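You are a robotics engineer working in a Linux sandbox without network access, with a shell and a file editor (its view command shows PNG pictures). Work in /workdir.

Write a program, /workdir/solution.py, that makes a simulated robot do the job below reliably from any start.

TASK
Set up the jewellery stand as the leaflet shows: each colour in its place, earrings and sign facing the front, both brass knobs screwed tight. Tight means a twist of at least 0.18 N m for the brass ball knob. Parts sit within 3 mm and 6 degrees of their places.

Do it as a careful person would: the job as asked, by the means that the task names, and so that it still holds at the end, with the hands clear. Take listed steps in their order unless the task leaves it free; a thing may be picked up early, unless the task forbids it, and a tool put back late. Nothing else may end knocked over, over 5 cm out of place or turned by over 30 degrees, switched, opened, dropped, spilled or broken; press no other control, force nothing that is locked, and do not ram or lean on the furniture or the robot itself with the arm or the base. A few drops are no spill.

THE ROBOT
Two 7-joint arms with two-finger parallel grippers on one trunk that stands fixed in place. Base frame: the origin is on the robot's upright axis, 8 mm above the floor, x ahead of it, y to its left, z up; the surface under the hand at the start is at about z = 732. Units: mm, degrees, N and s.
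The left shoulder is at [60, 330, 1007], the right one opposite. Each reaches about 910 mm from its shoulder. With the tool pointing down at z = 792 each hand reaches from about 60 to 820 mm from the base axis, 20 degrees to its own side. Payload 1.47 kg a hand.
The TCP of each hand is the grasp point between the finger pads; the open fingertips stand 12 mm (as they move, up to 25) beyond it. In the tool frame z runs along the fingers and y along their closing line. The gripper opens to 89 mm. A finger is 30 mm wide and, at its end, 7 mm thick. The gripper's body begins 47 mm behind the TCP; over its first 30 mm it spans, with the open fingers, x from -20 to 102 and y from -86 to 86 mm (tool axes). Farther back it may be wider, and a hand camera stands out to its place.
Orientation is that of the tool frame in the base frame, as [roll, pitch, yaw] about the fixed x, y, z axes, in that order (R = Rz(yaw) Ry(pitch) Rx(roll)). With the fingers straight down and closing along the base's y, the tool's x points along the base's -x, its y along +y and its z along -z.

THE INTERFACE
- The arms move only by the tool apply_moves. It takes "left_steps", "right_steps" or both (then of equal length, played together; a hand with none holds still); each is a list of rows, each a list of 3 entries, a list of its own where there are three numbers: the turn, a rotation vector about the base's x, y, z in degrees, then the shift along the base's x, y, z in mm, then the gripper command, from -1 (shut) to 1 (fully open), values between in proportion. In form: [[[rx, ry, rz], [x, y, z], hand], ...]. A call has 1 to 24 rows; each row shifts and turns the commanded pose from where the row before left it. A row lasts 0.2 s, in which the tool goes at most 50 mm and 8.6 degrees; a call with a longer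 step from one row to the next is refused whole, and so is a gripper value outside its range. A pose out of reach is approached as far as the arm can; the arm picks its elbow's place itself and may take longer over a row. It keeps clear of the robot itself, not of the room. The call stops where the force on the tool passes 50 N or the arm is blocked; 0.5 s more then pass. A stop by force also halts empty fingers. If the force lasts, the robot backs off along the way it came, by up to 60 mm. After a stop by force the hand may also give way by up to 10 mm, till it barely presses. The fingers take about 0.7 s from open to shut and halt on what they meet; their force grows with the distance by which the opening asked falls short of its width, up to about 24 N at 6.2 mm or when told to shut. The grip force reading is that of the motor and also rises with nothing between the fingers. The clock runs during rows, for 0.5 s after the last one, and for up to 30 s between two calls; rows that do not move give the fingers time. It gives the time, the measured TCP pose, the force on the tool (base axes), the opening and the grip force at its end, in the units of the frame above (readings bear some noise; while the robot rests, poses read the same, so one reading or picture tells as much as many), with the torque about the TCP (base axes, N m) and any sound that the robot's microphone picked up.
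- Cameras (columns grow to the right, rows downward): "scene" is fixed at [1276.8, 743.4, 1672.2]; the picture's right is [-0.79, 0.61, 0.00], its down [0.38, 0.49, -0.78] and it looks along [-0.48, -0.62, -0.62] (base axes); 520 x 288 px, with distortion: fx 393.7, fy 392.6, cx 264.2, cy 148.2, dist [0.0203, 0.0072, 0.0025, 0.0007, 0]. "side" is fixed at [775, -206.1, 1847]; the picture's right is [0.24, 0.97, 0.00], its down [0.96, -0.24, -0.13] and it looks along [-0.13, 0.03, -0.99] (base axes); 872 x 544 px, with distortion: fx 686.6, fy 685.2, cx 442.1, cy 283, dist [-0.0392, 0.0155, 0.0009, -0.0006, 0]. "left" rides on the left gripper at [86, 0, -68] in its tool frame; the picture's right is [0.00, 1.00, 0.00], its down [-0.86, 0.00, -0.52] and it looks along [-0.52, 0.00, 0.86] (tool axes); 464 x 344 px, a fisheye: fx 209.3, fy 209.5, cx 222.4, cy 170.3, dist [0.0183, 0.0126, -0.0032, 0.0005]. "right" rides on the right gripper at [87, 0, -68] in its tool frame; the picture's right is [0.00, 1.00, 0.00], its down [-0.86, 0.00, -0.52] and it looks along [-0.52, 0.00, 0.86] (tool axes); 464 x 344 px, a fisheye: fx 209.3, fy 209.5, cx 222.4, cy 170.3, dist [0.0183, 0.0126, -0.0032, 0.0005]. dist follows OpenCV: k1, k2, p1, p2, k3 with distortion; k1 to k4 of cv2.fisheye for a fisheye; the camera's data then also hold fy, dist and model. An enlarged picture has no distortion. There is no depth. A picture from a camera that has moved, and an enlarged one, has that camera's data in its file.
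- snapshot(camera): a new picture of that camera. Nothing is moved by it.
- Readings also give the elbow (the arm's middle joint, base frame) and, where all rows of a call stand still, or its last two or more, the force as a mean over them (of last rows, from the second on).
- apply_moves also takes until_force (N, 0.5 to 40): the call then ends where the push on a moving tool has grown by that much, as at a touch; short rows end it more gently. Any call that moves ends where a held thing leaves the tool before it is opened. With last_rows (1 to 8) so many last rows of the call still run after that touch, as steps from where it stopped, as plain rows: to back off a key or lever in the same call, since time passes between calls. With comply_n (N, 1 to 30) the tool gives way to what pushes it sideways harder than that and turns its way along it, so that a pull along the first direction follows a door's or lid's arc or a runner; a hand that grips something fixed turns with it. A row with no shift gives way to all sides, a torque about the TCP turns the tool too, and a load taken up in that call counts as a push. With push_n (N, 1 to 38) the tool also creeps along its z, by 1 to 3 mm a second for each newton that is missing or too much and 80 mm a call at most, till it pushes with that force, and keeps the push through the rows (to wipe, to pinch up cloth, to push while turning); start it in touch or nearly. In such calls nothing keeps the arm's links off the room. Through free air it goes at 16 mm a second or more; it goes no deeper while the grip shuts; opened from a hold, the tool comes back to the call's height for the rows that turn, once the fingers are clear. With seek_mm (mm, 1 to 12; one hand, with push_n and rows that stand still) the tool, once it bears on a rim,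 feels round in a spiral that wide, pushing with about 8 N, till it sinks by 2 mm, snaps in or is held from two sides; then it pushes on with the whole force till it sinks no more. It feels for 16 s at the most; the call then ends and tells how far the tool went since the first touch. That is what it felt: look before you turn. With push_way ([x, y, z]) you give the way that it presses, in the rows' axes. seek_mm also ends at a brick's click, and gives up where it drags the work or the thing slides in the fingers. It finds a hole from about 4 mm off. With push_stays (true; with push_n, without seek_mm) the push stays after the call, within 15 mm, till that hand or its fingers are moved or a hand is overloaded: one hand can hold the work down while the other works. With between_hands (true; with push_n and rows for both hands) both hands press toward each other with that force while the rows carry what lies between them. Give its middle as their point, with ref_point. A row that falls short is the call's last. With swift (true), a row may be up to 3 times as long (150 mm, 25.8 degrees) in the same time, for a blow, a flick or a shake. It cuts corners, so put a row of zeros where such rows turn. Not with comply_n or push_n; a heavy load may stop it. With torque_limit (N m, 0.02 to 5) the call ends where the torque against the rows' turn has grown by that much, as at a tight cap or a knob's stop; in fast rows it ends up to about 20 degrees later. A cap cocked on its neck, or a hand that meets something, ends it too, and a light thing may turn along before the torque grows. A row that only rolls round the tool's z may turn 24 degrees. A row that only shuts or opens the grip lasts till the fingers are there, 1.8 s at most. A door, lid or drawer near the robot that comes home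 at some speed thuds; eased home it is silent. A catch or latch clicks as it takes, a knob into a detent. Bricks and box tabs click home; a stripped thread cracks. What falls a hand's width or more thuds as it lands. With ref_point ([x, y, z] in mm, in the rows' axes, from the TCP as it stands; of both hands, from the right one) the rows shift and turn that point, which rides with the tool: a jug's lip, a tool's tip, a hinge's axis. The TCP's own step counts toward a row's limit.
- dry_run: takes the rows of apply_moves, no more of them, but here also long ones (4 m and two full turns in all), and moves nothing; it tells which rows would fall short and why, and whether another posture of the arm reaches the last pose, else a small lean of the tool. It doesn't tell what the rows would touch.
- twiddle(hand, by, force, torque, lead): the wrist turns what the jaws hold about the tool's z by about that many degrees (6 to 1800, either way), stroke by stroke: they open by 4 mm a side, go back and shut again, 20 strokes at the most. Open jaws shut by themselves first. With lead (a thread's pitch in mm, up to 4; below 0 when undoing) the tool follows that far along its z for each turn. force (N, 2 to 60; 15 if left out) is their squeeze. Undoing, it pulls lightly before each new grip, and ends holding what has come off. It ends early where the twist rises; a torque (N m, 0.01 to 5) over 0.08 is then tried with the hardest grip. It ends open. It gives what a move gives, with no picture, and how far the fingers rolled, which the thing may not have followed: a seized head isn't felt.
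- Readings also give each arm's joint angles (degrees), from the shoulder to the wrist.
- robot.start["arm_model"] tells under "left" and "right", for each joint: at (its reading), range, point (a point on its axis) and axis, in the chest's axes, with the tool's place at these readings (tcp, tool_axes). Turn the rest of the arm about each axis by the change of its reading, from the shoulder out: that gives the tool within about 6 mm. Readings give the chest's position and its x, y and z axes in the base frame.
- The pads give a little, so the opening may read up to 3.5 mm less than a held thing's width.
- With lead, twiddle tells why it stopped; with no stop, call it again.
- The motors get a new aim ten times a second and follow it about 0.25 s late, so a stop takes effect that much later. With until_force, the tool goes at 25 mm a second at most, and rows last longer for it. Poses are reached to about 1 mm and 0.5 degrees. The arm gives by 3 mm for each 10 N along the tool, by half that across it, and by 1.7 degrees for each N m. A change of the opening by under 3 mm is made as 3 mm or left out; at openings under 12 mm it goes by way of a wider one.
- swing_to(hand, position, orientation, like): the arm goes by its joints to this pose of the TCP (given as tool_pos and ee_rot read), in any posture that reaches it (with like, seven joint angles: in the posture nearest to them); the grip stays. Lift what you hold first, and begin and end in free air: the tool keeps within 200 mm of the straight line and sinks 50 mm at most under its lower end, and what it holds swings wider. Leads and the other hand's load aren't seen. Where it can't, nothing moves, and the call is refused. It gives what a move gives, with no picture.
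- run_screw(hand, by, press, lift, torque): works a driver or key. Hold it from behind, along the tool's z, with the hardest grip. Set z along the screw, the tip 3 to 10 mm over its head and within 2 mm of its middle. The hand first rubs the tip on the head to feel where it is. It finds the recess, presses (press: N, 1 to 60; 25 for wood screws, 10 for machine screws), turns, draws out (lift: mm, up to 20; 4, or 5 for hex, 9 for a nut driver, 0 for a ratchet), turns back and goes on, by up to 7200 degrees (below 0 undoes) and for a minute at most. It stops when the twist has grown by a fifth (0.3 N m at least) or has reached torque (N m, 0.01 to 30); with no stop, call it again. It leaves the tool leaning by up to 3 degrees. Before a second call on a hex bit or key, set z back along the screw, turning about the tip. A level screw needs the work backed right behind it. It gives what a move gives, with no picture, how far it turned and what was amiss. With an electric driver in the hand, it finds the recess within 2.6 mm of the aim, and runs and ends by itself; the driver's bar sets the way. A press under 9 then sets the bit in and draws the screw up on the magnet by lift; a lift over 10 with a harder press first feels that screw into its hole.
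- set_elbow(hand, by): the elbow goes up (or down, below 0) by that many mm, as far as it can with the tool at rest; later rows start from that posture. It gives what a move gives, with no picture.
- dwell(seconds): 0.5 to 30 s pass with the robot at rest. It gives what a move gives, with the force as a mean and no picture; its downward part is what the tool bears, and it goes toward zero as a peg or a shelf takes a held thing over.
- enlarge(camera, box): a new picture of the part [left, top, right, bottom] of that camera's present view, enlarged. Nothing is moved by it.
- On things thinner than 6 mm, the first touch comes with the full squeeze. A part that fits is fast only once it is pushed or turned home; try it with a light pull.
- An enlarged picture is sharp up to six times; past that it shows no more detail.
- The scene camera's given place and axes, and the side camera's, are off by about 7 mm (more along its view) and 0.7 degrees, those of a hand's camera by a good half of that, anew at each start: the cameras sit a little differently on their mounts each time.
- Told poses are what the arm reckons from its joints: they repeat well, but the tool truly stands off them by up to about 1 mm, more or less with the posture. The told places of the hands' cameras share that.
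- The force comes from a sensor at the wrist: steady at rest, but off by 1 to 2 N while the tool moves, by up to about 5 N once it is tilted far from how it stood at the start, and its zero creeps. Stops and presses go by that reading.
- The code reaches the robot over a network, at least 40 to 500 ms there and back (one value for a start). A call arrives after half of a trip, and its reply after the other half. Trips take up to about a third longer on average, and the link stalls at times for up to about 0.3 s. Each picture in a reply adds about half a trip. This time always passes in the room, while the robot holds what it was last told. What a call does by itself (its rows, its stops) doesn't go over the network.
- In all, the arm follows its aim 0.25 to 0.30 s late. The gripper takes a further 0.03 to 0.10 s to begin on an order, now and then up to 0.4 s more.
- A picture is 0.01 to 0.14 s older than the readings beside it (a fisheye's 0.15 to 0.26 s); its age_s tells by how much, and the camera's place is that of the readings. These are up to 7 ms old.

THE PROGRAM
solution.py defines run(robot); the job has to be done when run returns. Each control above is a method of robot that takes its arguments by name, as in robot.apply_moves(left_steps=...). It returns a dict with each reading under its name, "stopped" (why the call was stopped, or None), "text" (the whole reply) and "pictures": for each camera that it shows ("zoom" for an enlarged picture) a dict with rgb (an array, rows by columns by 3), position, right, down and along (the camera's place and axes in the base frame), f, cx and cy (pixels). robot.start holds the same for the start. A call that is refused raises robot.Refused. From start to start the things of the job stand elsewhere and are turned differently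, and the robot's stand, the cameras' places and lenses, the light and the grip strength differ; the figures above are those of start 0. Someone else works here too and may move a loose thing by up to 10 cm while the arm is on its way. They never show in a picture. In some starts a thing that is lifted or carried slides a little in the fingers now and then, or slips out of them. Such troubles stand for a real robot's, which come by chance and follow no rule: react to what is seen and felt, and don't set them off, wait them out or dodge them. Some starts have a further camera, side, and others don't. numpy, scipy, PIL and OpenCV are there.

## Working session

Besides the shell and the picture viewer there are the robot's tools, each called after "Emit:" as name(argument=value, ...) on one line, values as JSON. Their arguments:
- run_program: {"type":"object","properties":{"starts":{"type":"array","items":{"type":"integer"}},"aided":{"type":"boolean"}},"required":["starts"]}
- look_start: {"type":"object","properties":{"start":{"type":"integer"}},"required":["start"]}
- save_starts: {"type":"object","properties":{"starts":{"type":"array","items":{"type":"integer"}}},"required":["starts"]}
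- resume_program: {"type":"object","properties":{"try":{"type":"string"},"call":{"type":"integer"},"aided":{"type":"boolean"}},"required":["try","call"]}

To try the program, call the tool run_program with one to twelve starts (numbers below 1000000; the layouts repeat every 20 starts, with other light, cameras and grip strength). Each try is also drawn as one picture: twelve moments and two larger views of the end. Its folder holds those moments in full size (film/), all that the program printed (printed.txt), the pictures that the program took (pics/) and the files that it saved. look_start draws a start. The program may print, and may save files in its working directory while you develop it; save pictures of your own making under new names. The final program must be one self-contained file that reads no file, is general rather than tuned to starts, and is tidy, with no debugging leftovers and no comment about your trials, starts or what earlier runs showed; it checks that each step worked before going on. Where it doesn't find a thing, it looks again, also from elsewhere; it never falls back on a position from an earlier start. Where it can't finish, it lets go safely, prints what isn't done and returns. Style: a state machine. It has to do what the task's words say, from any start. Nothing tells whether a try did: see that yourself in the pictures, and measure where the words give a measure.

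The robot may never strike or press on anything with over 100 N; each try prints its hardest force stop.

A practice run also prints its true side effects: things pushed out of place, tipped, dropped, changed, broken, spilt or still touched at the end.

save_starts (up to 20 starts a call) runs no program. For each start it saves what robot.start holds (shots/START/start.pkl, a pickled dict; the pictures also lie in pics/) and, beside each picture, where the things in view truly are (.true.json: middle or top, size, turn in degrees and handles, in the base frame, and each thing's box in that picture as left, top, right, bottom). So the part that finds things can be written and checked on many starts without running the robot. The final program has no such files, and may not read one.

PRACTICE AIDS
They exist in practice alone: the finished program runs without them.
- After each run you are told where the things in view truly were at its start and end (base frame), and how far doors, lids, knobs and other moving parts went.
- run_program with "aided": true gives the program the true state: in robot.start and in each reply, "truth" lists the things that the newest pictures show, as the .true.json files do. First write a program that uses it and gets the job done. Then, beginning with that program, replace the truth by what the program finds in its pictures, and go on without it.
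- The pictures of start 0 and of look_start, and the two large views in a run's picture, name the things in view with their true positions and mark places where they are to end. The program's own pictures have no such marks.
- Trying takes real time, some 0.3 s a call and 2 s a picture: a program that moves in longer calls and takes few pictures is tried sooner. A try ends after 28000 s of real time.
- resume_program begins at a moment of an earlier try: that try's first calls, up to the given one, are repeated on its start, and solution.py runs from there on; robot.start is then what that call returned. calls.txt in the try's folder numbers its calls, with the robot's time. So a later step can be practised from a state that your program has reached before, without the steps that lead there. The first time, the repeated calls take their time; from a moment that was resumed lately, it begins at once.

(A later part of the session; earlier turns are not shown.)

```bash
cd /workdir && ls && wc -l src/*.py && cat x.py && cat dbg.py && cat build.py && df -h . | tail -1
```

```text
base0.py
build.py
data
dbg.py
dev.py
dims.py
e1.py
e2.py
e3.py
e4.py
ed.py
m1.py
m10.py
m11.py
m12.py
m13.py
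m14.py
m15.py
m16.py
m17.py
m18.py
m19.py
m2.py
m20.py
m21.py
m22.py
m23.py
m24.py
m25.py
m26.py
m27.py
m28.py
m29.py
m2b.py
m3.py
m30.py
m31.py
m32.py
m33.py
m34.py
m35.py
m36.py
m37.py
m38.py
m39.py
m4.py
m40.py
m41.py
m42.py
m43.py
m44.py
m45.py
m46.py
m47.py
m48.py
m5.py
m6.py
m7.py
m8.py
m9.py
mo.py
o0.txt
o1.txt
pics
r.sh
runs
shapes.pkl
shots
solution.py
src
src_035
src_036
src_042
src_044
src_old1
start0
t1.py
t2.py
t3.py
t4.py
t5.py
t6.py
t7.py
tools.py
v
x.py
   223 src/10_geometry.py
   214 src/20_kit.py
   322 src/30_pictures.py
   362 src/35_scene.py
    94 src/40_arm.py
   314 src/45_hand.py
   405 src/50_plan.py
   125 src/55_look.py
   412 src/60_job.py
  2471 total
import pickle,time,os,sys
np.set_printoptions(precision=1,suppress=True,linewidth=200)
LOG=open('log.txt','w');CALLS=[0];PICS=[];OLD={}
def log(*a): print(*a,file=LOG,flush=True)
def d(a,b): return np.r_[(b-a)[:3,3],turn_between(a,b)]
_call=Link.call
def call(self,name,**k):
    CALLS[0]+=1;r=_call(self,name,**k)
    snd=[l for l in r['text'].split('\n') if l.lower().startswith(('sound','heard','micro'))]
    if r.get('stopped') or snd: log('   call',CALLS[0],name,r.get('stopped'),snd)
    return r
Link.call=call
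def keep(f):
    def g(self,*a):
        p=f(self,*a);p.n=CALLS[0];p.side=self.side;PICS.append(p);return p
    return g
Hand.zoom=keep(Hand.zoom);Hand.snapshot=keep(Hand.snapshot)
_fit=fit
def fit(pictures,shape,pose,blockers,*a,**k):
    r=_fit(pictures,shape,pose,blockers,*a,**k);who=sys._getframe(1).f_code.co_name
    if who.startswith('on_') or who in('anchor','true_place'):
        nm=[n for n,s in SHAPES.items() if s is shape][0];m=shift(*shape.middle)
        fr=_fit(pictures,shape,r,blockers,1.6,5,3,3)
        log('   fit',who,nm,d(pose@m,r@m),'sup',np.array([100*edge_support(p,shape,r,blockers)[0] for p in pictures]).round(),'free',d(r@m,fr@m))
    return r
_find_in=Scene.find_in
def find_in(self,t,pics,seat):
    s,p=_find_in(self,t,pics,seat)
    if sys._getframe(1).f_code.co_name.startswith('on_'): log('   fit find_in',t,'%.2f'%s,None if p is None else d(seat,p))
    return s,p
Scene.find_in=find_in
ONLY=None
_survey=Job.on_survey
def on_survey(self):
    r=_survey(self)
    if ONLY: self.steps=[s for s in self.steps if s.kind in ONLY]
    return r
Job.on_survey=on_survey
_regrip=Hand.regrip
def regrip(self,p):
    old=self.grip;r=_regrip(self,p);m=shift(*self.held.shape.middle)
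    log('   regrip',r,d(old@m,self.grip@m),'sup %.2f'%edge_support(p,self.held.shape,self.held.pose,self.scene.solids(self.held))[0]);return r
Hand.regrip=regrip
_press=Hand.press
def press(self,*a):
    t=self.tool;_press(self,*a);log('   press',d(t,self.tool)[:3],self.reading('force'))
Hand.press=press
def save(job,state):
    sc=job.scene;pics=[]
    for p in PICS:
        im=np.ascontiguousarray(p.shot['rgb'][:,:,::-1])
        for t in sc.known():
            _,px,_=p.outline(t.shape,t.pose,sc.solids(t))
            for u,v in np.round(px).astype(int): im[v,u]=(0,0,255) if t.colour not in('red','pink') else (255,255,0)
        cv2.imwrite('o%04d_%s.png'%(p.n,job.last),im)
        pics.append((p.n,p.side,p.opening,p.shot))
    PICS.clear();OLD.setdefault(CALLS[0],[]).extend(pics);pics=OLD[CALLS[0]];[OLD.pop(k) for k in list(OLD) if k!=CALLS[0]];link=job.hands[0].link;keepers=link.robot,link.readings;link.robot=None;link.readings={k:v for k,v in link.readings.items() if k not in('pictures','text')}
    with open('j%04d.pkl'%CALLS[0],'wb') as f: Pk(f).dump((job,state.name if state else None,pics))
    link.robot,link.readings=keepers
class Pk(pickle.Pickler):
    def reducer_override(self,o):
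        if isinstance(o,Picture): return object.__new__,(Picture,),{k:v for k,v in o.__dict__.items() if not(isinstance(v,np.ndarray) and v.nbytes>1e5) and k not in('tints','slopes')}
        return NotImplemented
    def persistent_id(self,o): return o.__name__ if isinstance(o,type) and globals().get(o.__name__) is o else None
class Un(pickle.Unpickler):
    def persistent_load(self,n): return globals()[n]
class Stop(Exception): pass
def traced(name):
    f=getattr(Job,name)
    def g(self):
        self.last=name[3:]+'_'+self.step.kind+('X' if self.step.keep_off else str(self.step.index));t0=time.process_time();old=self.part.pose if self.part else None
        if STOP(self,name[3:]): raise Stop()
        try: r=f(self)
        except Setback as e: log(CALLS[0],self.last,'SETBACK',e);save(self,State.RECOVER);raise
        x='';h=self.hand;p=self.part
        if name=='on_survey': x=[self.scene.table,self.scene.plinth.middle]+[np.r_[d(h.camera.told,h.camera.mount),h.camera.bias] for h in self.hands]+[str(p) for p in self.scene.parts if p.pose is None]
        if name=='on_locate': x=str(p),p.middle,'tilt %.0f'%angle(p.pose[:3,2],Z),'' if old is None else d(old,p.pose)[:3]
        if name=='on_plan' and r==State.APPROACH: m=self.move;x=m.hand.side,'cost %.1f'%m.cost,m.manner.name,'goal' if m.put.station.goal else m.put.station.pose[:3,3],'lean %.0f/%.0f tilt %.0f'%(angle(self.tool_for_pick()[:3,2],-Z),angle((m.put.station.pose@m.put.variant@m.grasp.pose)[:3,2],-Z),tilt_of(m.put.station.pose@m.put.variant)),m.pick.opening,m.put.opening
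        if name=='on_nudge': x=h.side,'lean %.0f'%angle(h.tool[:3,2],-Z),'from %.1f'%apply(inverse(self.place(self.step))@old,2*p.shape.middle*Z)[0],'balance %.1f'%self.step.balance,'w',h.opening
        if name=='on_mount': x=h.side,len(self.stroke),'lean %.0f'%angle(self.stroke[0][:3,2],-Z)
        if name=='on_tighten': x=r.name,self.turned
        if name in('on_grasp','on_carry'): x=h.opening,h.reading('grasp_force'),h.reading('force')
        if name=='on_seat': x=r.name,d(self.tool_over(self.target,0),h.tool),h.reading('force')
        if name=='on_verify': x=self.step.done,apply(inverse(self.place(self.step)),p.middle)-p.shape.middle,turn_between(np.eye(4),inverse(self.place(self.step))@p.pose),'lean %.1f'%lean_in(p,self.place(self.step)),[(t['name'][:4],t['tilt']) for t in h.link.readings.get('truth',[]) if 'card' in t['name']]
        if name not in('on_choose','on_release','on_screw','on_approach','on_carry','on_align') or r==State.CARRY: log(CALLS[0],self.last,*x,'%.0fs'%(time.process_time()-t0))
        save(self,r);return r
    setattr(Job,name,g)
STOP=lambda job,name:False
RESUME=None
def AFTER(job): pass
def run(robot):
    for n in dir(Job):
        if n.startswith('on_'): traced(n)
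    t0=time.time()
    if RESUME:
        job,state,_=Un(open('/workdir/runs/%s/j%04d.pkl'%RESUME,'rb')).load();state=State[state];CALLS[0]=RESUME[1]
        link=job.hands[0].link;link.robot,link.readings=robot,dict(robot.start)
    else: job,state=Job(robot),State.SURVEY
    try: job.run(state)
    except Stop: AFTER(job)
    T=job.hands[0].link.readings.get('truth')
    if T: print('tilts',' '.join('%s%d'%(t['name'].split()[-1][:2],t.get('tilt',0)) for t in T if t.get('tilt',0)>0))
    import resource;print('real %.0f s, cpu %.0f s, %d MB'%(time.time()-t0,time.process_time(),resource.getrusage(0).ru_maxrss/1024))
import glob,sys
parts=[open(f).read().strip('\n') for f in sorted(glob.glob('/workdir/src/*.py'))+sys.argv[1:]]
open('/workdir/solution.py','w').write('\n\n\n'.join(parts)+'\n')
compile(open('/workdir/solution.py').read(),'solution.py','exec')
/dev/vda        252G   17G   65G  21% /
```

```bash
cd /workdir && cat src/60_job.py
```

```text
# ---------------------------------------------------------------------------
# The job, as a state machine
# ---------------------------------------------------------------------------

SIGHTING = 25.0
MOST_SETBACKS, MOST_MISSES, MOST_NUDGES = 15, 4, 10
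KNOB_OPENING = KNOB_WIDTH + 12
TIGHT, FIRM = 0.21, 0.26  # N m: the least twist that counts, and the twist to aim at


@dataclass(eq=False)
class Step:
    """Filling one place on the stand or, if there are solids to keep off, moving a part out of their way."""

    kind: str
    index: int = 0
    part: Thing = None
    keep_off: list = field(default_factory=list)
    tight: bool = False
    done: bool = False
    plans: int = 0
    setbacks: int = 0
    nudges: int = 0
    balance: float = 0.3  # Where the top of a card or the sign is thought to be when it stands on its edge.

    def takes(self, part):
        return part.kind == self.kind and (self.kind not in LEAFLET_COLOURS
                                           or part.colour == LEAFLET_COLOURS[self.kind][self.index])

    def __str__(self):
        return f"clearing away the {self.part}" if self.keep_off else f"{self.kind} {self.index + 1}"


def sits_at(part, place):
    """Whether a part is straight and fully down in a place, which then holds it within the tolerance."""
    off, period = inverse(place) @ part.pose, SYMMETRY[part.kind]
    twist = abs((heading(off[:3, 0]) + period / 2) % period - period / 2) if period else 0
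    miss = apply(off, part.shape.middle) - part.shape.middle
    return norm(miss[:2]) < 5 and abs(miss[2]) < 2.8 and max(tilt_of(off), twist) < 4.5


def lean_in(part, slot):
    """The angle by which a card or the sign leans forward in its slot."""
    top = apply(inverse(slot) @ part.pose, 2 * part.shape.middle * Z)
    return float(np.clip(np.degrees(top[0] / (top[2] - 5)), -SLOT_PLAY, SLOT_PLAY))


class Job:
    """Each state is a method that returns the next state, or raises a Setback."""

    def __init__(self, robot):
        link, self.scene = Link(robot), Scene()
        self.hands = left, right = [Hand(link, self.scene, side) for side in ("left", "right")]
        left.other, right.other = right, left
        self.lookout = Lookout(self.scene, self.hands)
        self.steps = [Step(kind, index) for kind, places in PLACES.items() for index in range(len(places))]
        self.step, self.hand, self.move, self.target = self.steps[0], right, None, None
        self.snags, self.failed = collections.Counter(), collections.defaultdict(list)
        self.stroke, self.turned, self.misses = [], 0.0, 0
        self.surveyed = self.inspected = self.nudged = False

    def run(self, state=State.SURVEY):
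        while state:
            try:
                state = getattr(self, "on_" + state.name.lower())()
            except Setback as setback:
                print(f"{self.step}: {setback}")
                self.step.setbacks += 1
                state = State.RECOVER if self.step.setbacks < MOST_SETBACKS else State.FINISH

    @property
    def part(self):
        return self.step.part

    def place(self, step):
        return self.scene.places(step.kind)[step.index]

    def planner(self):
        return Planner(self.scene, self.hands, self.part, self.failed[self.part])

    def entry(self, reach):
        """How far above a station the part begins to engage with it."""
        return FITS[self.part.kind][1] if reach.station.seat else 0

    def tool_for_pick(self):
        return self.part.pose @ self.move.pick.variant @ self.move.grasp.pose

    def tool_over(self, pose, height):
        return shift(z=height) @ pose @ self.move.put.variant @ inverse(self.hand.grip)

    def height_left(self):
        """How far the held part is above its target."""
        return (self.hand.tool - self.tool_over(self.target, 0))[2, 3]

    def blame_grasp(self, complaint):
        self.failed[self.part].append(copy.copy(self.move))
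        return Setback(complaint)

    def clear_away(self, parts, solids):
        self.steps[:0] = [Step(part.kind, part=part, keep_off=solids) for part in parts]
        return State.CHOOSE

    def judge(self, otherwise):
        """The state that follows from where the part has just been seen."""
        step, part, place = self.step, self.part, self.place(self.step)
        if step.keep_off:
            step.done = all(gap_between((part.shape, part.pose), solid, 45) >= 45 if solid[0] is SHAPES["plinth"]
                            else gap_between((part.shape, part.pose), solid, 12) >= 12 for solid in step.keep_off)
        elif step.kind == "knob":
            miss = apply(inverse(place), part.pose[:3, 3])
            threaded = norm(miss[:2]) < 5 and abs(miss[2]) < 7
            if threaded and not step.tight:
                return State.MOUNT
            step.done = step.tight = threaded
        elif step.kind in SLOTTED:
            lean = lean_in(part, place)
            step.done = sits_at(part, place @ turn(lean * Y, 5 * Z))
            if step.done and self.inspected and abs(lean) > np.interp(step.nudges, [0, MOST_NUDGES], [2.2, SLOT_PLAY]):
                step.done = False
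                return State.NUDGE
        elif step.kind in ("post", "bridge") and any(other.tight for other in self.steps):
            step.done = self.scene.is_built_in(part)
        else:
            step.done = sits_at(part, place)
        return State.CHOOSE if step.done else otherwise

    def on_survey(self):
        scene, kinds = self.scene, list(PLACES)
        for hand in self.hands:
            if scene.plinth.pose is not None:
                hand.park()
            hand.unfold()
        self.lookout.survey()
        self.surveyed = True
        if self.part:
            return State.CHOOSE
        self.steps.sort(key=lambda s: (kinds.index(s.kind), -norm(self.place(s)[:3, 3] - scene.tray_of(s.kind).middle)))
        return self.clear_away(scene.overshadowed(), [(scene.plinth.shape, scene.plinth.pose)])

    def on_choose(self):
        """Take the next step. Among steps of one kind, parts that have given trouble come last."""
        waiting = [step for step in self.steps if not step.done]
        if not self.surveyed or not waiting:
            return State.INSPECT if self.surveyed else State.SURVEY
        waiting.sort(key=lambda step: self.inspected and step.kind not in SLOTTED)
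        placed = [step.part for step in self.steps if step.done and not step.keep_off]
        pairs = [(step, part) for step in waiting for part in self.scene.parts
                 if step.kind == waiting[0].kind and step.takes(part) and part not in placed]

        def rank(pair):
            step, part = pair
            there = part.pose is not None and norm((part.pose - self.place(step))[:3, 3]) < 8
            return (not there, self.snags[part], waiting.index(step), part is not step.part,
                    999 if part.pose is None else tilt_of(part.pose))

        self.step, self.step.part = (waiting[0], waiting[0].part) if waiting[0].keep_off else min(pairs, key=rank)
        return State.LOCATE

    def on_locate(self):
        part = self.part
        if not self.surveyed:
            return State.SURVEY
        self.scene.settle()
        if not (part.pose is not None and self.lookout.locate(part) or self.lookout.search(part)):
            self.snags[part] += 1
            raise Setback(f"the {part} is nowhere to be seen")
        return self.judge(State.PLAN)

    def on_plan(self):
        step, part, planner = self.step, self.part, self.planner()
        step.plans += 1
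        if step.plans % 5 == 0:
            raise Setback(f"the {part} is taking many moves")
        if step.keep_off:
            self.move = planner.carry_aside(step.keep_off)
            step.done = not self.move
            return State.APPROACH if self.move else State.CHOOSE
        way = way_into(part.kind, self.place(step))
        if not self.scene.in_the_way(part, way):
            self.move = planner.first_carry(self.place(step))
            if not self.move and (self.snags[part] or len(PLACES[part.kind]) == 1):
                self.move = planner.drag(self.place(step))
            if not self.move:
                self.snags[part] += 1
                raise Setback(f"no grip takes the {part} to its place for now")
            if self.move.manner is State.GRASP:
                return State.APPROACH
            way = way_along(part.pose, self.move.put.station.pose)
        blockers = self.scene.in_the_way(part, way)
        return self.clear_away(blockers, [(part.shape, pose) for pose in way]) if blockers else State.APPROACH

    def on_approach(self):
        self.hand = hand = self.move.hand
        part = self.part
        hand.hover(self.tool_for_pick(), self.move.pick.opening)
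        score, pose = self.scene.refind(part, hand.zoom(part.middle, part.shape.radius + 15))
        if score < FAINT:
            raise self.blame_grasp(f"the {part} is no longer where it was")
        part.pose, self.inspected = pose, False
        return self.move.manner

    def on_pull(self):
        self.hand.descend(self.tool_for_pick())
        return self.draw_near(functools.partial(self.hand.move, until_force=8))

    def on_drag(self):
        self.hand.lower_to(shift(z=2) @ self.tool_for_pick())
        self.hand.press(2, 5)
        return self.draw_near(functools.partial(self.hand.slide, force=5))

    def draw_near(self, along):
        hand, end = self.hand, self.move.put.station.pose
        tool = end @ self.move.grasp.pose
        along(straight(hand.aim, shift(z=(hand.aim - tool)[2, 3]) @ tool, 3))
        hand.rise(HOVER)
        self.part.pose = end
        return State.LOCATE

    def on_grasp(self):
        hand, own_weight = self.hand, self.hand.weight
        if hand.lower_to(self.tool_for_pick()) > 2:
            raise self.blame_grasp("the fingers have met something on their way down")
        self.part.pose = self.part.pose @ self.move.pick.variant
        if not hand.pinch(self.part, self.move.grasp.width):
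            raise self.blame_grasp(f"the fingers have not shut on the {self.part}")
        if not hand.lift(min(HOVER, self.entry(self.move.pick) + 22), own_weight):
            raise self.blame_grasp(f"the {self.part} does not come up freely")
        self.misses = 0
        return State.CARRY

    def on_carry(self):
        if not self.hand.try_travel(self.tool_over(self.move.put.station.pose, self.entry(self.move.put) + SIGHTING)):
            raise self.blame_grasp(f"there is no clear way for the {self.part}")
        return State.ALIGN

    def on_align(self):
        """Measure the held part and its target in the same pictures."""
        scene, hand, part, move, station = self.scene, self.hand, self.part, self.move, self.move.put.station
        mouth = apply(station.pose, self.entry(move.put) * Z)
        pictures = [hand.zoom((part.middle + mouth) / 2, part.shape.radius + SIGHTING), hand.snapshot()]
        if hand.regrip(pictures[0]) and self.misses < MOST_MISSES:
            self.misses += 1
            move.put = self.planner().put_down(hand, station) or move.put
            return State.CARRY
        board, change = scene.board_under(station.pose), None
        if board:
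            change = scene.anchor(board, pictures, part)
        if change is not None:
            station.pose = change @ station.pose
        elif board is scene.plinth:
            self.surveyed = False
            raise Setback("the plinth is no longer where it was")
        on_stand = station.seat and board is scene.plinth
        self.target = scene.true_place(part.kind, station.pose, pictures) if on_stand else station.pose
        return State.SEAT if station.seat else State.SET_DOWN

    def on_seat(self):
        """Press the part home, rubbing it over the rim if it does not sink at once."""
        hand, kind, entry = self.hand, self.part.kind, self.entry(self.move.put)
        above, home = self.tool_over(self.target, entry + 2.5), FITS[kind][2]
        hand.go(straight(hand.aim, above, 7) + [above])
        weight = hand.weight
        hand.press(entry + 2.5, 6)
        if hand.weight > weight - 3.5:
            hand.press(3, 6)
        if self.height_left() > home:
            hand.slide([shift(*point) @ hand.aim for point in (*circle(1.5, 0, 10), 0 * Z)], 3)
            hand.press(self.height_left(), 6)
        self.misses += 1
        if -7 < self.height_left() <= home or (kind in SLOTTED and self.misses >= MOST_MISSES):
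            return State.RELEASE
        hand.rise(9)
        if kind == "knob" and hand.weight > weight + 0.6:  # The post comes along, so the thread has taken.
            hand.press(9, 6)
            return State.RELEASE
        hand.rise(entry + 5 + max(0, 18 - self.height_left()))
        if self.misses >= MOST_MISSES:
            raise self.blame_grasp(f"the {self.part} does not go into its place")
        return State.CARRY

    def on_set_down(self):
        self.hand.lower_to(self.tool_over(self.target, -0.5))
        return State.RELEASE

    def on_release(self):
        self.hand.open(self.move.put.opening)
        self.hand.rise(HOVER)
        variant = self.move.put.variant
        self.part.pose = self.target @ variant if tilt_of(variant) < 1 else self.target
        return State.VERIFY if self.move.put.station.goal else State.LOCATE

    def on_verify(self):
        scene, part = self.scene, self.part
        score, pose = scene.find_in(part, [self.hand.zoom(part.middle, part.shape.radius + 15)], part.pose)
        if score < LIKELY:
            return State.LOCATE
        part.pose = pose
        return self.judge(State.LOCATE)

    def on_nudge(self):
        """Straighten a plate: tip it back, which brings its foot to the slot's front, and ease its top forward."""
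        step, side = self.step, np.sign(lean_in(self.part, self.place(self.step)))
        step.nudges, self.nudged = step.nudges + 1, True
        if side > 0:
            self.poke(1, -4.8)
        step.balance = self.poke(-1, np.clip(step.balance - side * (step.nudges > 1), -2.5, 2.5))
        self.part.pose = self.place(step)
        return State.VERIFY

    def poke(self, side, aim):
        """Push a plate's top from the front (1) or from behind (-1) to an aim. Returns where it has been pushed to."""
        self.hand, touch = hand, _ = self.planner().poke(self.place(self.step), side)

        def tool_at(x):
            return self.place(self.step) @ shift(x) @ touch.pose

        hand.hover(tool_at(side * RUN_UP), touch.width)
        self.scene.anchor(self.scene.plinth, [hand.zoom(self.part.middle, 70), hand.snapshot()])
        hand.descend(tool_at(side * RUN_UP))
        hand.move(straight(hand.aim, tool_at(aim), 1) + [tool_at(aim)], until_force=3)
        reached = (hand.tool - tool_at(0))[:3, 3] @ self.place(self.step)[:3, 0]
        hand.go(straight(hand.aim, tool_at(aim + 5 * side), 1.5))
        hand.rise(HOVER)
        return reached

    def on_mount(self):
        """Bring open fingers round a knob that sits on its thread."""
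        self.scene.settle()
        self.target = self.place(self.step)
        self.target[:2, 3] = (self.target[:2, 3] + self.part.pose[:2, 3]) / 2
        self.hand, self.stroke = self.planner().stroke(shift(z=1.5) @ self.target)
        self.turned = 0.0
        self.hand.hover(self.stroke[0], KNOB_OPENING)
        self.hand.descend(self.stroke[0])
        return State.SCREW

    def on_screw(self):
        """Turn the knob by one stroke, and come back with open fingers."""
        hand, axis_point = self.hand, self.target[:3, 3]
        if self.turned > 1.7 * THREAD_TURNS * 360:
            raise Setback("the knob turns without getting tight")
        slack = hand.twist(axis_point)
        if not hand.shut(KNOB_WIDTH):
            raise Setback("the fingers have not shut on the knob")
        resists = hand.move(self.stroke, torque_limit=0.15) or hand.twist(axis_point) > slack + 0.1
        self.unwind()
        return State.TIGHTEN if resists else State.SCREW

    def unwind(self):
        hand, stroke = self.hand, self.stroke
        here = np.argmin([norm(turn_between(tool, hand.tool)) for tool in stroke])
        self.turned += 10 + here * norm(turn_between(*stroke[:2]))
        hand.open(KNOB_OPENING)
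        hand.go(straight(hand.aim, stroke[here]) + stroke[here::-1])

    def on_tighten(self):
        """Turn the knob on in small steps, until the wrist feels a firm twist."""
        hand, axis_point = self.hand, self.target[:3, 3]
        slack, most = hand.twist(axis_point), 0.0
        hand.shut(KNOB_WIDTH)
        for yaw in np.arange(2.5, min(33, 7.5 * len(self.stroke) - 7), 2.5):
            hand.go([turn(-yaw * Z, axis_point) @ self.stroke[0]] * 2)
            most = max(most, hand.twist(axis_point) - slack)
            if most >= FIRM:
                break
        self.unwind()
        if most < TIGHT:
            return State.SCREW
        print(f"{self.step}: tightened with {most:.2f} N m")
        self.step.tight, self.part.pose = True, self.target
        hand.rise(HOVER)
        return State.VERIFY

    def on_inspect(self):
        """Look the stand over. Go back to the plates, which any jolt may tip, and to whatever is not plainly in place."""
        scene = self.scene
        if self.inspected and not self.nudged:
            return State.FINISH
        self.inspected, self.nudged = True, False
        pictures = self.lookout.views(scene.plinth.middle + 40 * Z, 170)
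        scene.anchor(scene.plinth, pictures)
        for step in (step for step in self.steps if not step.keep_off and step.kind != "post"):
            part = step.part
            score = scene.find_in(part, pictures, self.place(step))[0]
            step.done = score > FAINT and sits_at(part, self.place(step)) and step.kind not in SLOTTED
        return State.CHOOSE

    def on_recover(self):
        """Take a held part back to where it came from, or else set it down where it is; then get clear."""
        hand, move, step = self.hand, self.move, self.step
        if step.setbacks % 4 == 0:  # Things may not be where they are thought to be.
            self.surveyed, step.done = False, bool(step.keep_off)
        if hand.held and move.pick:
            move.put, move.pick, self.misses = move.pick, None, 0
            return State.CARRY
        for hand in self.hands:
            hand.withdraw()
        return State.CHOOSE

    def on_finish(self):
        for hand in self.hands:
            try:
                hand.withdraw()
                hand.park()
            except Setback as setback:
                print(f"Getting clear: {setback}")
        waiting = [str(step) for step in self.steps if not step.done and not step.keep_off]
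        print("Not done: " + ", ".join(waiting) if waiting else "The stand is set up.")


def run(robot):
    Job(robot).run()
```

```bash
cd /workdir && cat src/45_hand.py src/55_look.py
```

```text
# ---------------------------------------------------------------------------
# The hands: moving, gripping and looking
# ---------------------------------------------------------------------------

ROWS_PER_CALL, SETTLING_ROWS = 24, 3
HIGH = 1130.0


class Setback(Exception):
    """A step has not worked out; the job goes on from a fresh look."""


def pointing_down(point, azimuth, lean=0.0):
    """A tool pose with the camera's side toward the azimuth, and the fingers leaning that way."""
    return shift(*point) @ turn(azimuth * Z) @ turn(-lean * Y) @ turn(180 * X)


def straight(start, end, step=30.0):
    """The poses on a straight line, without the first, at most step mm apart."""
    count = int(max(norm(end[:3, 3] - start[:3, 3]) / step, norm(turn_between(start, end)) / 6)) + 1
    return [blend(start, end, share) for share in np.arange(1, count + 1) / count]


class Link:
    """The robot, with its latest readings."""

    def __init__(self, robot):
        self.robot, self.readings = robot, dict(robot.start)

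    def call(self, name, **arguments):
        try:
            reply = getattr(self.robot, name)(**arguments)
        except self.robot.Refused as refusal:
            raise Setback(f"{name} was refused: {refusal}") from refusal
        self.readings.update(reply)
        return reply


class Hand:
    def __init__(self, link, scene, side):
        self.link, self.scene, self.side, self.sign = link, scene, side, 1 if side == "left" else -1
        self.arm, self.camera = Arm(link.readings, side), None
        shot = link.readings["pictures"].get(side) or link.call("snapshot", camera=side)["pictures"][side]
        self.camera = Camera(shot, self.tool)
        self.rest = pointing_down([400, 600 * self.sign, HIGH - 60], 30 * self.sign, 5)
        self.other = None
        self.aim, self.command = self.tool, 1.0
        self.held, self.grip, self.width = None, None, 0.0

    def reading(self, name):
        return np.array(self.link.readings[f"{self.side}_{name}"], float)

    @property
    def tool(self):
        pose = shift(*self.reading("tool_pos") + (self.camera.bias if self.camera else 0))
        pose[:3, :3] = Rotation.from_euler("xyz", self.reading("ee_rot"), degrees=True).as_matrix()
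        return pose

    @property
    def opening(self):
        return float(np.clip(self.reading("grip_width"), 0, OPEN))

    @property
    def weight(self):
        return -self.reading("force")[2]

    @property
    def twisted(self):
        """Whether the elbow has crept far to one side, as it does over many moves."""
        _, pitch, swivel = np.abs(self.reading("joint angles")[:3])
        return swivel * max(0.2, np.sin(np.radians(pitch))) > 18

    def call(self, name, **arguments):
        reply = self.link.call(name, **arguments)
        if self.held:
            self.held.pose = self.tool @ self.grip
        if name not in ("snapshot", "enlarge"):
            self.aim = self.tool
        return reply

    def move(self, path, **options):
        """Go through a list of poses, one in each row. Returns why the robot stopped short, or None."""
        rows = [[turn_between(a, b).tolist(), (b - a)[:3, 3].tolist(), self.command]
                for a, b in zip([self.aim, *path], path)]
        for first in range(0, len(rows), ROWS_PER_CALL):
            steps = {f"{self.side}_steps": rows[first:first + ROWS_PER_CALL]}
            stopped = self.call("apply_moves", **steps, **options)["stopped"]
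            if self.held and (self.opening < min(3, 0.4 * self.width) or "left the tool" in (stopped or "")):
                lost, self.held = self.held, None
                lost.pose = shift(z=-self.scene.gap_below(lost.shape, lost.pose)) @ lost.pose
                raise Setback(f"the {lost} has slipped out of the fingers")
            if stopped:
                return stopped
        if "push_n" not in options and norm((path[-1] - self.tool)[:3, 3]) < 2:
            self.aim = blend(path[-1], self.tool, 0.5)  # The joints stick a little, so a reading is only half believed.
        return None

    def go(self, path):
        """Move through free air."""
        stopped = self.move(path)
        if stopped:
            raise Setback(f"the {self.side} arm was stopped: {stopped}")

    def lower_to(self, tool):
        """Come straight down to a pose, feeling for anything in the way. Returns the height that is left."""
        top = max(0, (self.aim - tool)[2, 3])
        heights = [z for z in (*range(302, 13, -8), 8, 4, 1.5, 0, 0) if z <= top]
        self.move(straight(self.aim, shift(z=heights[0]) @ tool) + [shift(z=z) @ tool for z in heights[1:]], until_force=5)
        return (self.tool - tool)[2, 3]

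    def descend(self, tool):
        if self.lower_to(tool) > 2:
            raise Setback("the fingers have met something on their way down")

    def twist(self, axis_point):
        """The torque (N m) with which the fingers turn something clockwise about an upright axis."""
        return self.reading("wrist_torque")[2] + np.cross(self.tool[:3, 3] - axis_point, self.reading("force"))[2] / 1000

    def press(self, depth, force):
        """Sink by about a depth until the tool bears down with a force, giving way to the sides."""
        self.move([self.aim] * min(ROWS_PER_CALL, int(8 + depth / 2.5)), push_n=force, push_way=[0, 0, -1], comply_n=1)

    def slide(self, path, force):
        """Go along a level path while bearing down with a force."""
        self.move(path, push_n=force, push_way=[0, 0, -1])

    def rise(self, height):
        start = self.aim
        self.go([shift(z=min(z, height)) @ start for z in (2, 6, *np.arange(14, height + 12 * SETTLING_ROWS, 12))])

    def open(self, width):
        """Bring the fingers to an opening; whatever they hold is let go."""
        command = float(np.clip(2 * width / OPEN - 1, -1, 1))
        if abs(command - self.command) > 0.02:
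            self.command, self.held = command, None
            self.go([self.aim] * 2)

    def shut(self, width):
        """Shut the fingers. Returns whether they have met something of about that width."""
        self.open(0)
        return max(0.3 * width, width - 4) < self.opening < width + 4

    def pinch(self, part, width):
        """Take hold of a part. Returns whether that has worked."""
        if self.shut(width):
            grip = inverse(self.tool) @ part.pose
            self.held, self.width = part, self.opening
            self.grip = shift(y=-apply(grip, part.shape.middle * Z)[1]) @ grip
        return self.held is not None

    def lift(self, height, own_weight):
        """Lift the held part and return True, or put it back if it slides far or brings something else along."""
        for risen, step in ((6, 6), (height, height - 6)):
            self.rise(step)
            if self.weight > own_weight + 3 or self.opening < self.width - 4:
                self.press(risen, 3)
                self.open(self.width + 8)
                return False
        return True

    def regrip(self, picture):
        """Measure how the held part sits in the fingers. Returns whether it has slid."""
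        part, tool, solids = self.held, self.tool, self.scene.solids(self.held)

        def fitted(tilt, reach, spreads):
            def pose_of(values):
                return tool @ shift(*values[:3]) @ turn(values[3:] + tilt * Y, 15 * Z) @ self.grip

            return pose_of(adjust([(picture, part.shape, pose_of, solids)], spreads, reach))

        def evidence(pose):
            """Only edges that run across the picture speak for a slide, and a long slide needs more of them."""
            matches, normals = edge_matches(picture, part.shape, pose, solids)
            way = norm(apply(pose, part.shape.cloud) - apply(snug, part.shape.cloud)).max()
            belief = np.interp(way, [0, 1.5, 30], [1, 0.75, 0.35])
            return belief * matches.sum() / max(len(matches), 1) * (matches @ normals[:, 1] ** 2)

        snug = fitted(0, 2.5, [0.3, 0.3, 0.3, 1, 0.15, 1])
        slid = [fitted(tilt, reach, [6, 1, 6, 1, 8, 1]) for tilt in both_ways((8, 16, 26)) for reach in (4, 10)]
        pose = max([snug, *slid], key=evidence)
        moved = norm(apply(pose, part.shape.middle) - part.middle) > 3 or angle(pose[:3, 2], part.pose[:3, 2]) > 4
        part.pose, self.grip = pose, inverse(tool) @ pose
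        return moved

    def withdraw(self):
        """Set down whatever the hand holds, let go, and rise clear."""
        if self.held:
            self.lower_to(shift(z=-max(0, self.scene.gap_below(self.held.shape, self.held.pose))) @ self.aim)
        if self.command < -0.9 and self.opening > 1:
            self.open(self.opening + 12)
        self.held = None
        if self.room(self.tool, self.opening) < 10:
            self.rise(HOVER)

    def room(self, tool, opening):
        """The gap between the scene and the hand, with what it holds, at a pose."""
        gap = self.scene.room(hand_shape(round(opening)), tool, self.held)
        return min(gap, self.scene.room(self.held.shape, tool @ self.grip, self.held)) if self.held else gap

    def sweep_room(self, tool, *openings):
        """The same, at its least, while the fingers go from one opening to another."""
        return min(self.room(tool, opening) for opening in np.linspace(*openings, 5))

    def hover(self, tool, opening):
        """Set the fingers, where they can sweep nothing along, and go to above a pose."""
        height = next(z for z in itertools.count(0, 15) if self.sweep_room(shift(z=z) @ self.tool, self.opening, opening) > 3)
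        if height:
            self.rise(height)
        self.open(opening)
        self.travel(shift(z=HOVER) @ tool)

    def passable(self, path, caution):
        """Whether the arm can follow a path and keeps clear of the scene, the more so the greater the caution."""
        postures = self.arm.follow(self.reading("joint angles"), path)
        if postures is None:
            return False
        middles, radii = self.arm.balls(np.vstack([self.reading("joint angles"), postures]))
        gaps = self.scene.room_for_balls(middles, radii, self.held)
        if gaps.min() < min(5.0, gaps[0] - 1):
            return False
        poses = [self.tool, *path]
        ends = [(pose[:3, 3], self.room(pose, self.opening)) for pose in (poses[0], poses[-1])]
        for pose in (pose for a, b in zip(poses, path) for pose in straight(a, b, 14.0)):
            needed = min(9 * caution, *(gap - 1 + 0.15 * caution ** 2 * norm(pose[:3, 3] - end) for end, gap in ends))
            if self.room(pose, self.opening) < needed:
                return False
        return True

    def routes(self, goal):
        """Paths to a pose, the lowest first: up, across as the joints go, and down. The wrist may turn early or late."""
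        start = self.tool
        if norm((goal - start)[:3, 3]) < 80 and norm(turn_between(start, goal)) < 25:
            yield straight(start, goal)
        levels = min(start[2, 3], goal[2, 3]) + np.array([0, 20, 45, 75, 110, 150, 200, 260, 330])
        for lead, level in itertools.product((0, 0.7, -0.7), levels):
            tops = []
            for end in (start, goal):
                inward = unit((self.arm.shoulder - end[:3, 3]) * [1, 1, 0])
                options = [shift(*(by * inward + max(0, level - end[2, 3]) * Z)) @ end for by in (0, 10, 25, 50, 100, 170)]
                postures, strains = self.arm.postures(options)
                tops.append(postures[np.argmax(strains < np.inf)])
            halfway = tops[0] + (tops[1] - tops[0]) * (1 + lead * np.sign(np.arange(7) - 3.5)) / 2
            across = self.arm.forward(np.r_[np.linspace(tops[0], halfway, 120), np.linspace(halfway, tops[1], 120)])[0]
            length = np.cumsum([max(norm((b - a)[:3, 3]) / (32 if self.held else 42), norm(turn_between(a, b)) / 6.5)
                                for a, b in zip(across, across[1:])])
            steps = np.flatnonzero(np.diff(np.floor(length), prepend=0))
            yield straight(start, across[0]) + list(across[steps]) + [across[-1]] + straight(across[-1], goal)

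    def try_travel(self, goal):
        """Go to a pose if there is a clear path to it. Returns whether there was one."""
        if goal is not self.rest:
            self.other.park()
            if self.twisted and not self.held:
                self.park()
        for _ in range(2):
            for caution, path in itertools.product((1.0, 0.3), self.routes(goal)):
                if self.passable(path, caution):
                    self.go(path + [goal] * SETTLING_ROWS)
                    return True
            self.call("set_elbow", hand=self.side, by=150)
        return False

    def travel(self, goal):
        if not self.try_travel(goal):
            raise Setback(f"the {self.side} arm finds no clear way")

    def park(self):
        if norm((self.rest - self.tool)[:3, 3]) > 70 or self.twisted:
            self.try_travel(self.rest)
            self.unfold()

    def unfold(self):
        """From any posture: rise above everything on the table, and swing to the place of rest."""
        self.move(straight(self.tool, shift(z=max(0, HIGH - self.tool[2, 3])) @ self.tool))
        above = shift(z=HIGH - self.rest[2, 3]) @ self.rest
        self.call("swing_to", hand=self.side, position=above[:3, 3].tolist(),
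                  orientation=Rotation.from_matrix(above[:3, :3]).as_euler("xyz", degrees=True).tolist(),
                  like=self.arm.postures(above)[0][0].tolist())

    def snapshot(self):
        return Picture(self.call("snapshot", camera=self.side)["pictures"][self.side], self.camera, self.opening)

    def zoom(self, point, radius):
        """An enlarged picture of what lies within a radius of a point."""
        wide, seen = self.camera.wide, apply(inverse(self.tool @ self.camera.mount), point)
        half = np.clip(wide.shot["f"] * np.arctan(radius / norm(seen)), 24, 0.4 * wide.size.min())
        middle = np.clip(wide.lens(seen), half, wide.size - half)
        reply = self.call("enlarge", camera=self.side, box=[*(middle - half).tolist(), *(middle + half).tolist()])
        return Picture(reply["pictures"]["zoom"], self.camera, self.opening)

    def viewpoints(self, point, distance, earlier, part):
        """Poses from which the camera sees a point from another side than the earlier pictures, the best first."""
        azimuth = heading(point - self.arm.shoulder)
        sides = np.array([turn(bearing * Z)[:3, :3] @ turn(slant * Y)[:3, 2]
                          for slant in (8, 20, 32, 45) for bearing in range(0, 360, 30)])
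        targets = point + np.vstack([circle(8, 6, 6), [[0, 0, 6]]])
        tools, costs = [], []
        for side in sides:
            eye = point + distance * side
            hidden = np.any([shape.hides(apply(inverse(pose), targets), apply(inverse(pose), eye))
                             for shape, pose in self.scene.solids(part)], axis=0).mean()
            cost = (8 * hidden + abs(angle(side, Z) - 24) / 15
                    + sum(max(0, 32 - angle(side, picture.eye - point)) / 5 for picture in earlier))
            for twist, lean in itertools.product((-70, -35, 0, 35, 70), (0, 15, 30, 45)):
                tool = pointing_down(eye, azimuth + twist, lean) @ shift(*-self.camera.mount[:3, 3])
                off_centre = angle((tool @ self.camera.mount)[:3, :3] @ [0, -0.15, 1], -side)
                if off_centre < 24:
                    tools.append(tool)
                    costs.append(cost + (off_centre / 18) ** 2 + norm(turn_between(self.tool, tool)) / 150)
        postures, strains = self.arm.postures(tools)
        costs = np.where(self.scene.room_for_balls(*self.arm.balls(postures)) > 25, costs + strains, np.inf)
        for index in np.argsort(costs)[:np.isfinite(costs).sum()]:
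            if tools[index][2, 3] > self.scene.table + 90 and self.sweep_room(tools[index], 0, OPEN) >= 12:
                yield tools[index]
# ---------------------------------------------------------------------------
# Looking round
# ---------------------------------------------------------------------------


class Lookout:
    """Takes the hand cameras to where they can see, and keeps the scene up to date."""

    def __init__(self, scene, hands):
        self.scene, self.hands = scene, hands

    def nearest_hands(self, point):
        return sorted(self.hands, key=lambda hand: norm(point - hand.arm.shoulder) + 0.2 * norm(point - hand.tool[:3, 3]))

    def view(self, point, radius, earlier, of, by):
        hands = sorted(self.nearest_hands(point), key=lambda hand: hand is not by)
        for hand, farther in itertools.product(hands, (0, 80)):
            viewpoints = hand.viewpoints(point, max(230, 1.7 * radius) + farther, earlier, of)
            if any(map(hand.try_travel, itertools.islice(viewpoints, 0, 30, 10))):
                hand.open(OPEN)
                return hand.zoom(point, radius)
        raise Setback("no camera gets a view of the place")

    def views(self, point, radius, of=None, by=None):
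        """Pictures from two sides of what is round a point: of a certain part, and by a certain hand if it can."""
        first = self.view(point, radius, [], of, by)
        return [first, self.view(point, radius, [first], of, by)]

    def finger_views(self, hand):
        """Pictures of the hand's own fingers, which also tell roughly where its camera sits."""
        views = []
        for opening in (44, OPEN):
            hand.open(opening)
            hand.call("dwell", seconds=0.5)
            views.append(hand.zoom(hand.tool[:3, 3], 0.8 * opening))
        sights = [(view, finger_shape(view.opening), lambda by, tool=view.tool: tool @ shift(*by), None) for view in views]
        hand.camera.mount = shift(*-adjust(sights, [5, 5, 5], 10)) @ hand.camera.mount
        return views

    def find_furniture(self, pictures, reach):
        """Find the plinth, and the trays and the leaflet within reach mm of their places beside it. Returns success."""
        scene, fresh = self.scene, Scene()
        score, fresh.plinth.pose = fresh.find_fixed(fresh.plinth, pictures, [680, 0], 320, range(0, 360, 4))
        if score < LIKELY:
            return False
        fresh.table, yaws = fresh.plinth.pose[2, 3], heading(fresh.row[:3, 0]) + np.arange(-40, 41, 4)
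        for tray, side in zip(fresh.boards[1:], (-1, 1)):
            score, tray.pose = fresh.find_fixed(tray, pictures, apply(fresh.row, 350 * side * Y), reach, yaws)
            tray.pose[2, 3] = fresh.table
            if score < 0.7 * LIKELY:
                return False
        score, fresh.leaflet.pose = fresh.find_leaflet(pictures, reach)
        if score < 0.7 * LIKELY:
            return False
        if scene.plinth.pose is not None:
            fresh.plinth.pose = fresh.row @ inverse(scene.row) @ scene.plinth.pose
            scene.shift_board(scene.plinth, fresh.row @ inverse(scene.row))
        scene.table = fresh.table
        for kind, thing in fresh.fixed.items():
            scene.fixed[kind].pose = thing.pose
        return True

    def survey(self):
        """Find everything on the table, and calibrate the cameras on the way."""
        scene, overviews, fingers = self.scene, [], []
        for x, y, reach in ((620, 300, 140), (600, 200, 220), (560, 400, 300)):
            for hand in self.hands:
                hand.go(straight(hand.tool, pointing_down([x, y * hand.sign, 1095], -10 * hand.sign, 20)))
                fingers += self.finger_views(hand)
                overviews.append(hand.snapshot())
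                hand.go(straight(hand.tool, hand.tool @ turn(-90 * hand.sign * Z)))
                overviews.append(hand.snapshot())
                hand.go(straight(hand.tool, hand.rest))
            if self.find_furniture(overviews, reach):
                break
        else:
            raise Setback("the plinth, its trays and the leaflet were not all found")
        close = {tray.kind: self.views(tray.middle - 20 * X, 215) for tray in scene.boards[1:]}
        close["plinth"] = [view for hand in self.hands for view in self.views(scene.plinth.middle - 20 * X, 200, by=hand)]
        pictures = sum(close.values(), overviews)
        scene.calibrate([hand.camera for hand in self.hands], pictures, fingers)
        scene.leaflet.pose = scene.find_leaflet(overviews, reach)[1]
        for hand in self.hands:
            scene.balance_colours(hand.camera, pictures)
        loose = [part for part in scene.parts if not scene.is_built_in(part)]
        for part in loose:
            part.pose = None
        for part in sorted(loose, key=lambda part: (part.colour == "grey", -part.shape.radius)):
            tray = scene.tray_of(part.kind)
            score, pose = scene.find(part, close[tray.kind], tray.middle, 250)
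            if score > FAINT:
                part.pose = scene.tidied(part, pose)
        for part in loose:
            if part.pose is None:
                self.search(part)

    def locate(self, part):
        """Measure the pose of a part from nearby. Returns whether it is about where it was thought to be."""
        scene = self.scene
        for _ in range(3):
            expected = part.middle
            pictures = self.views(expected, part.shape.radius + 30, of=part)
            score, pose = scene.find(part, pictures, expected, 25)
            if score < 0.9 * LIKELY:
                break
            part.pose = scene.tidied(part, pose)
            if scene.turned_round(part, pictures):
                part.pose = part.pose @ turn(180 * Z)
            if norm((part.middle - expected)[:2]) < 25:
                return True
        return False

    def search(self, part):
        """Look for a part round where it was last seen, and then all over the table. Returns whether it is found."""
        scene = self.scene
        last = scene.tray_of(part.kind).middle if part.pose is None else part.middle
        last[2] = scene.table + TRAY_TOP
        patches = apply(scene.row, list(itertools.product((-70, 130), range(-480, 481, 240), [TRAY_TOP])))
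        for middle in [last, *sorted(patches, key=lambda patch: norm(patch - last))]:
            part.pose = None
            score, part.pose = scene.find(part, self.views(middle, 170), middle, 150)
            if score > FAINT and self.locate(part):
                return True
        part.pose = None
        return False
```

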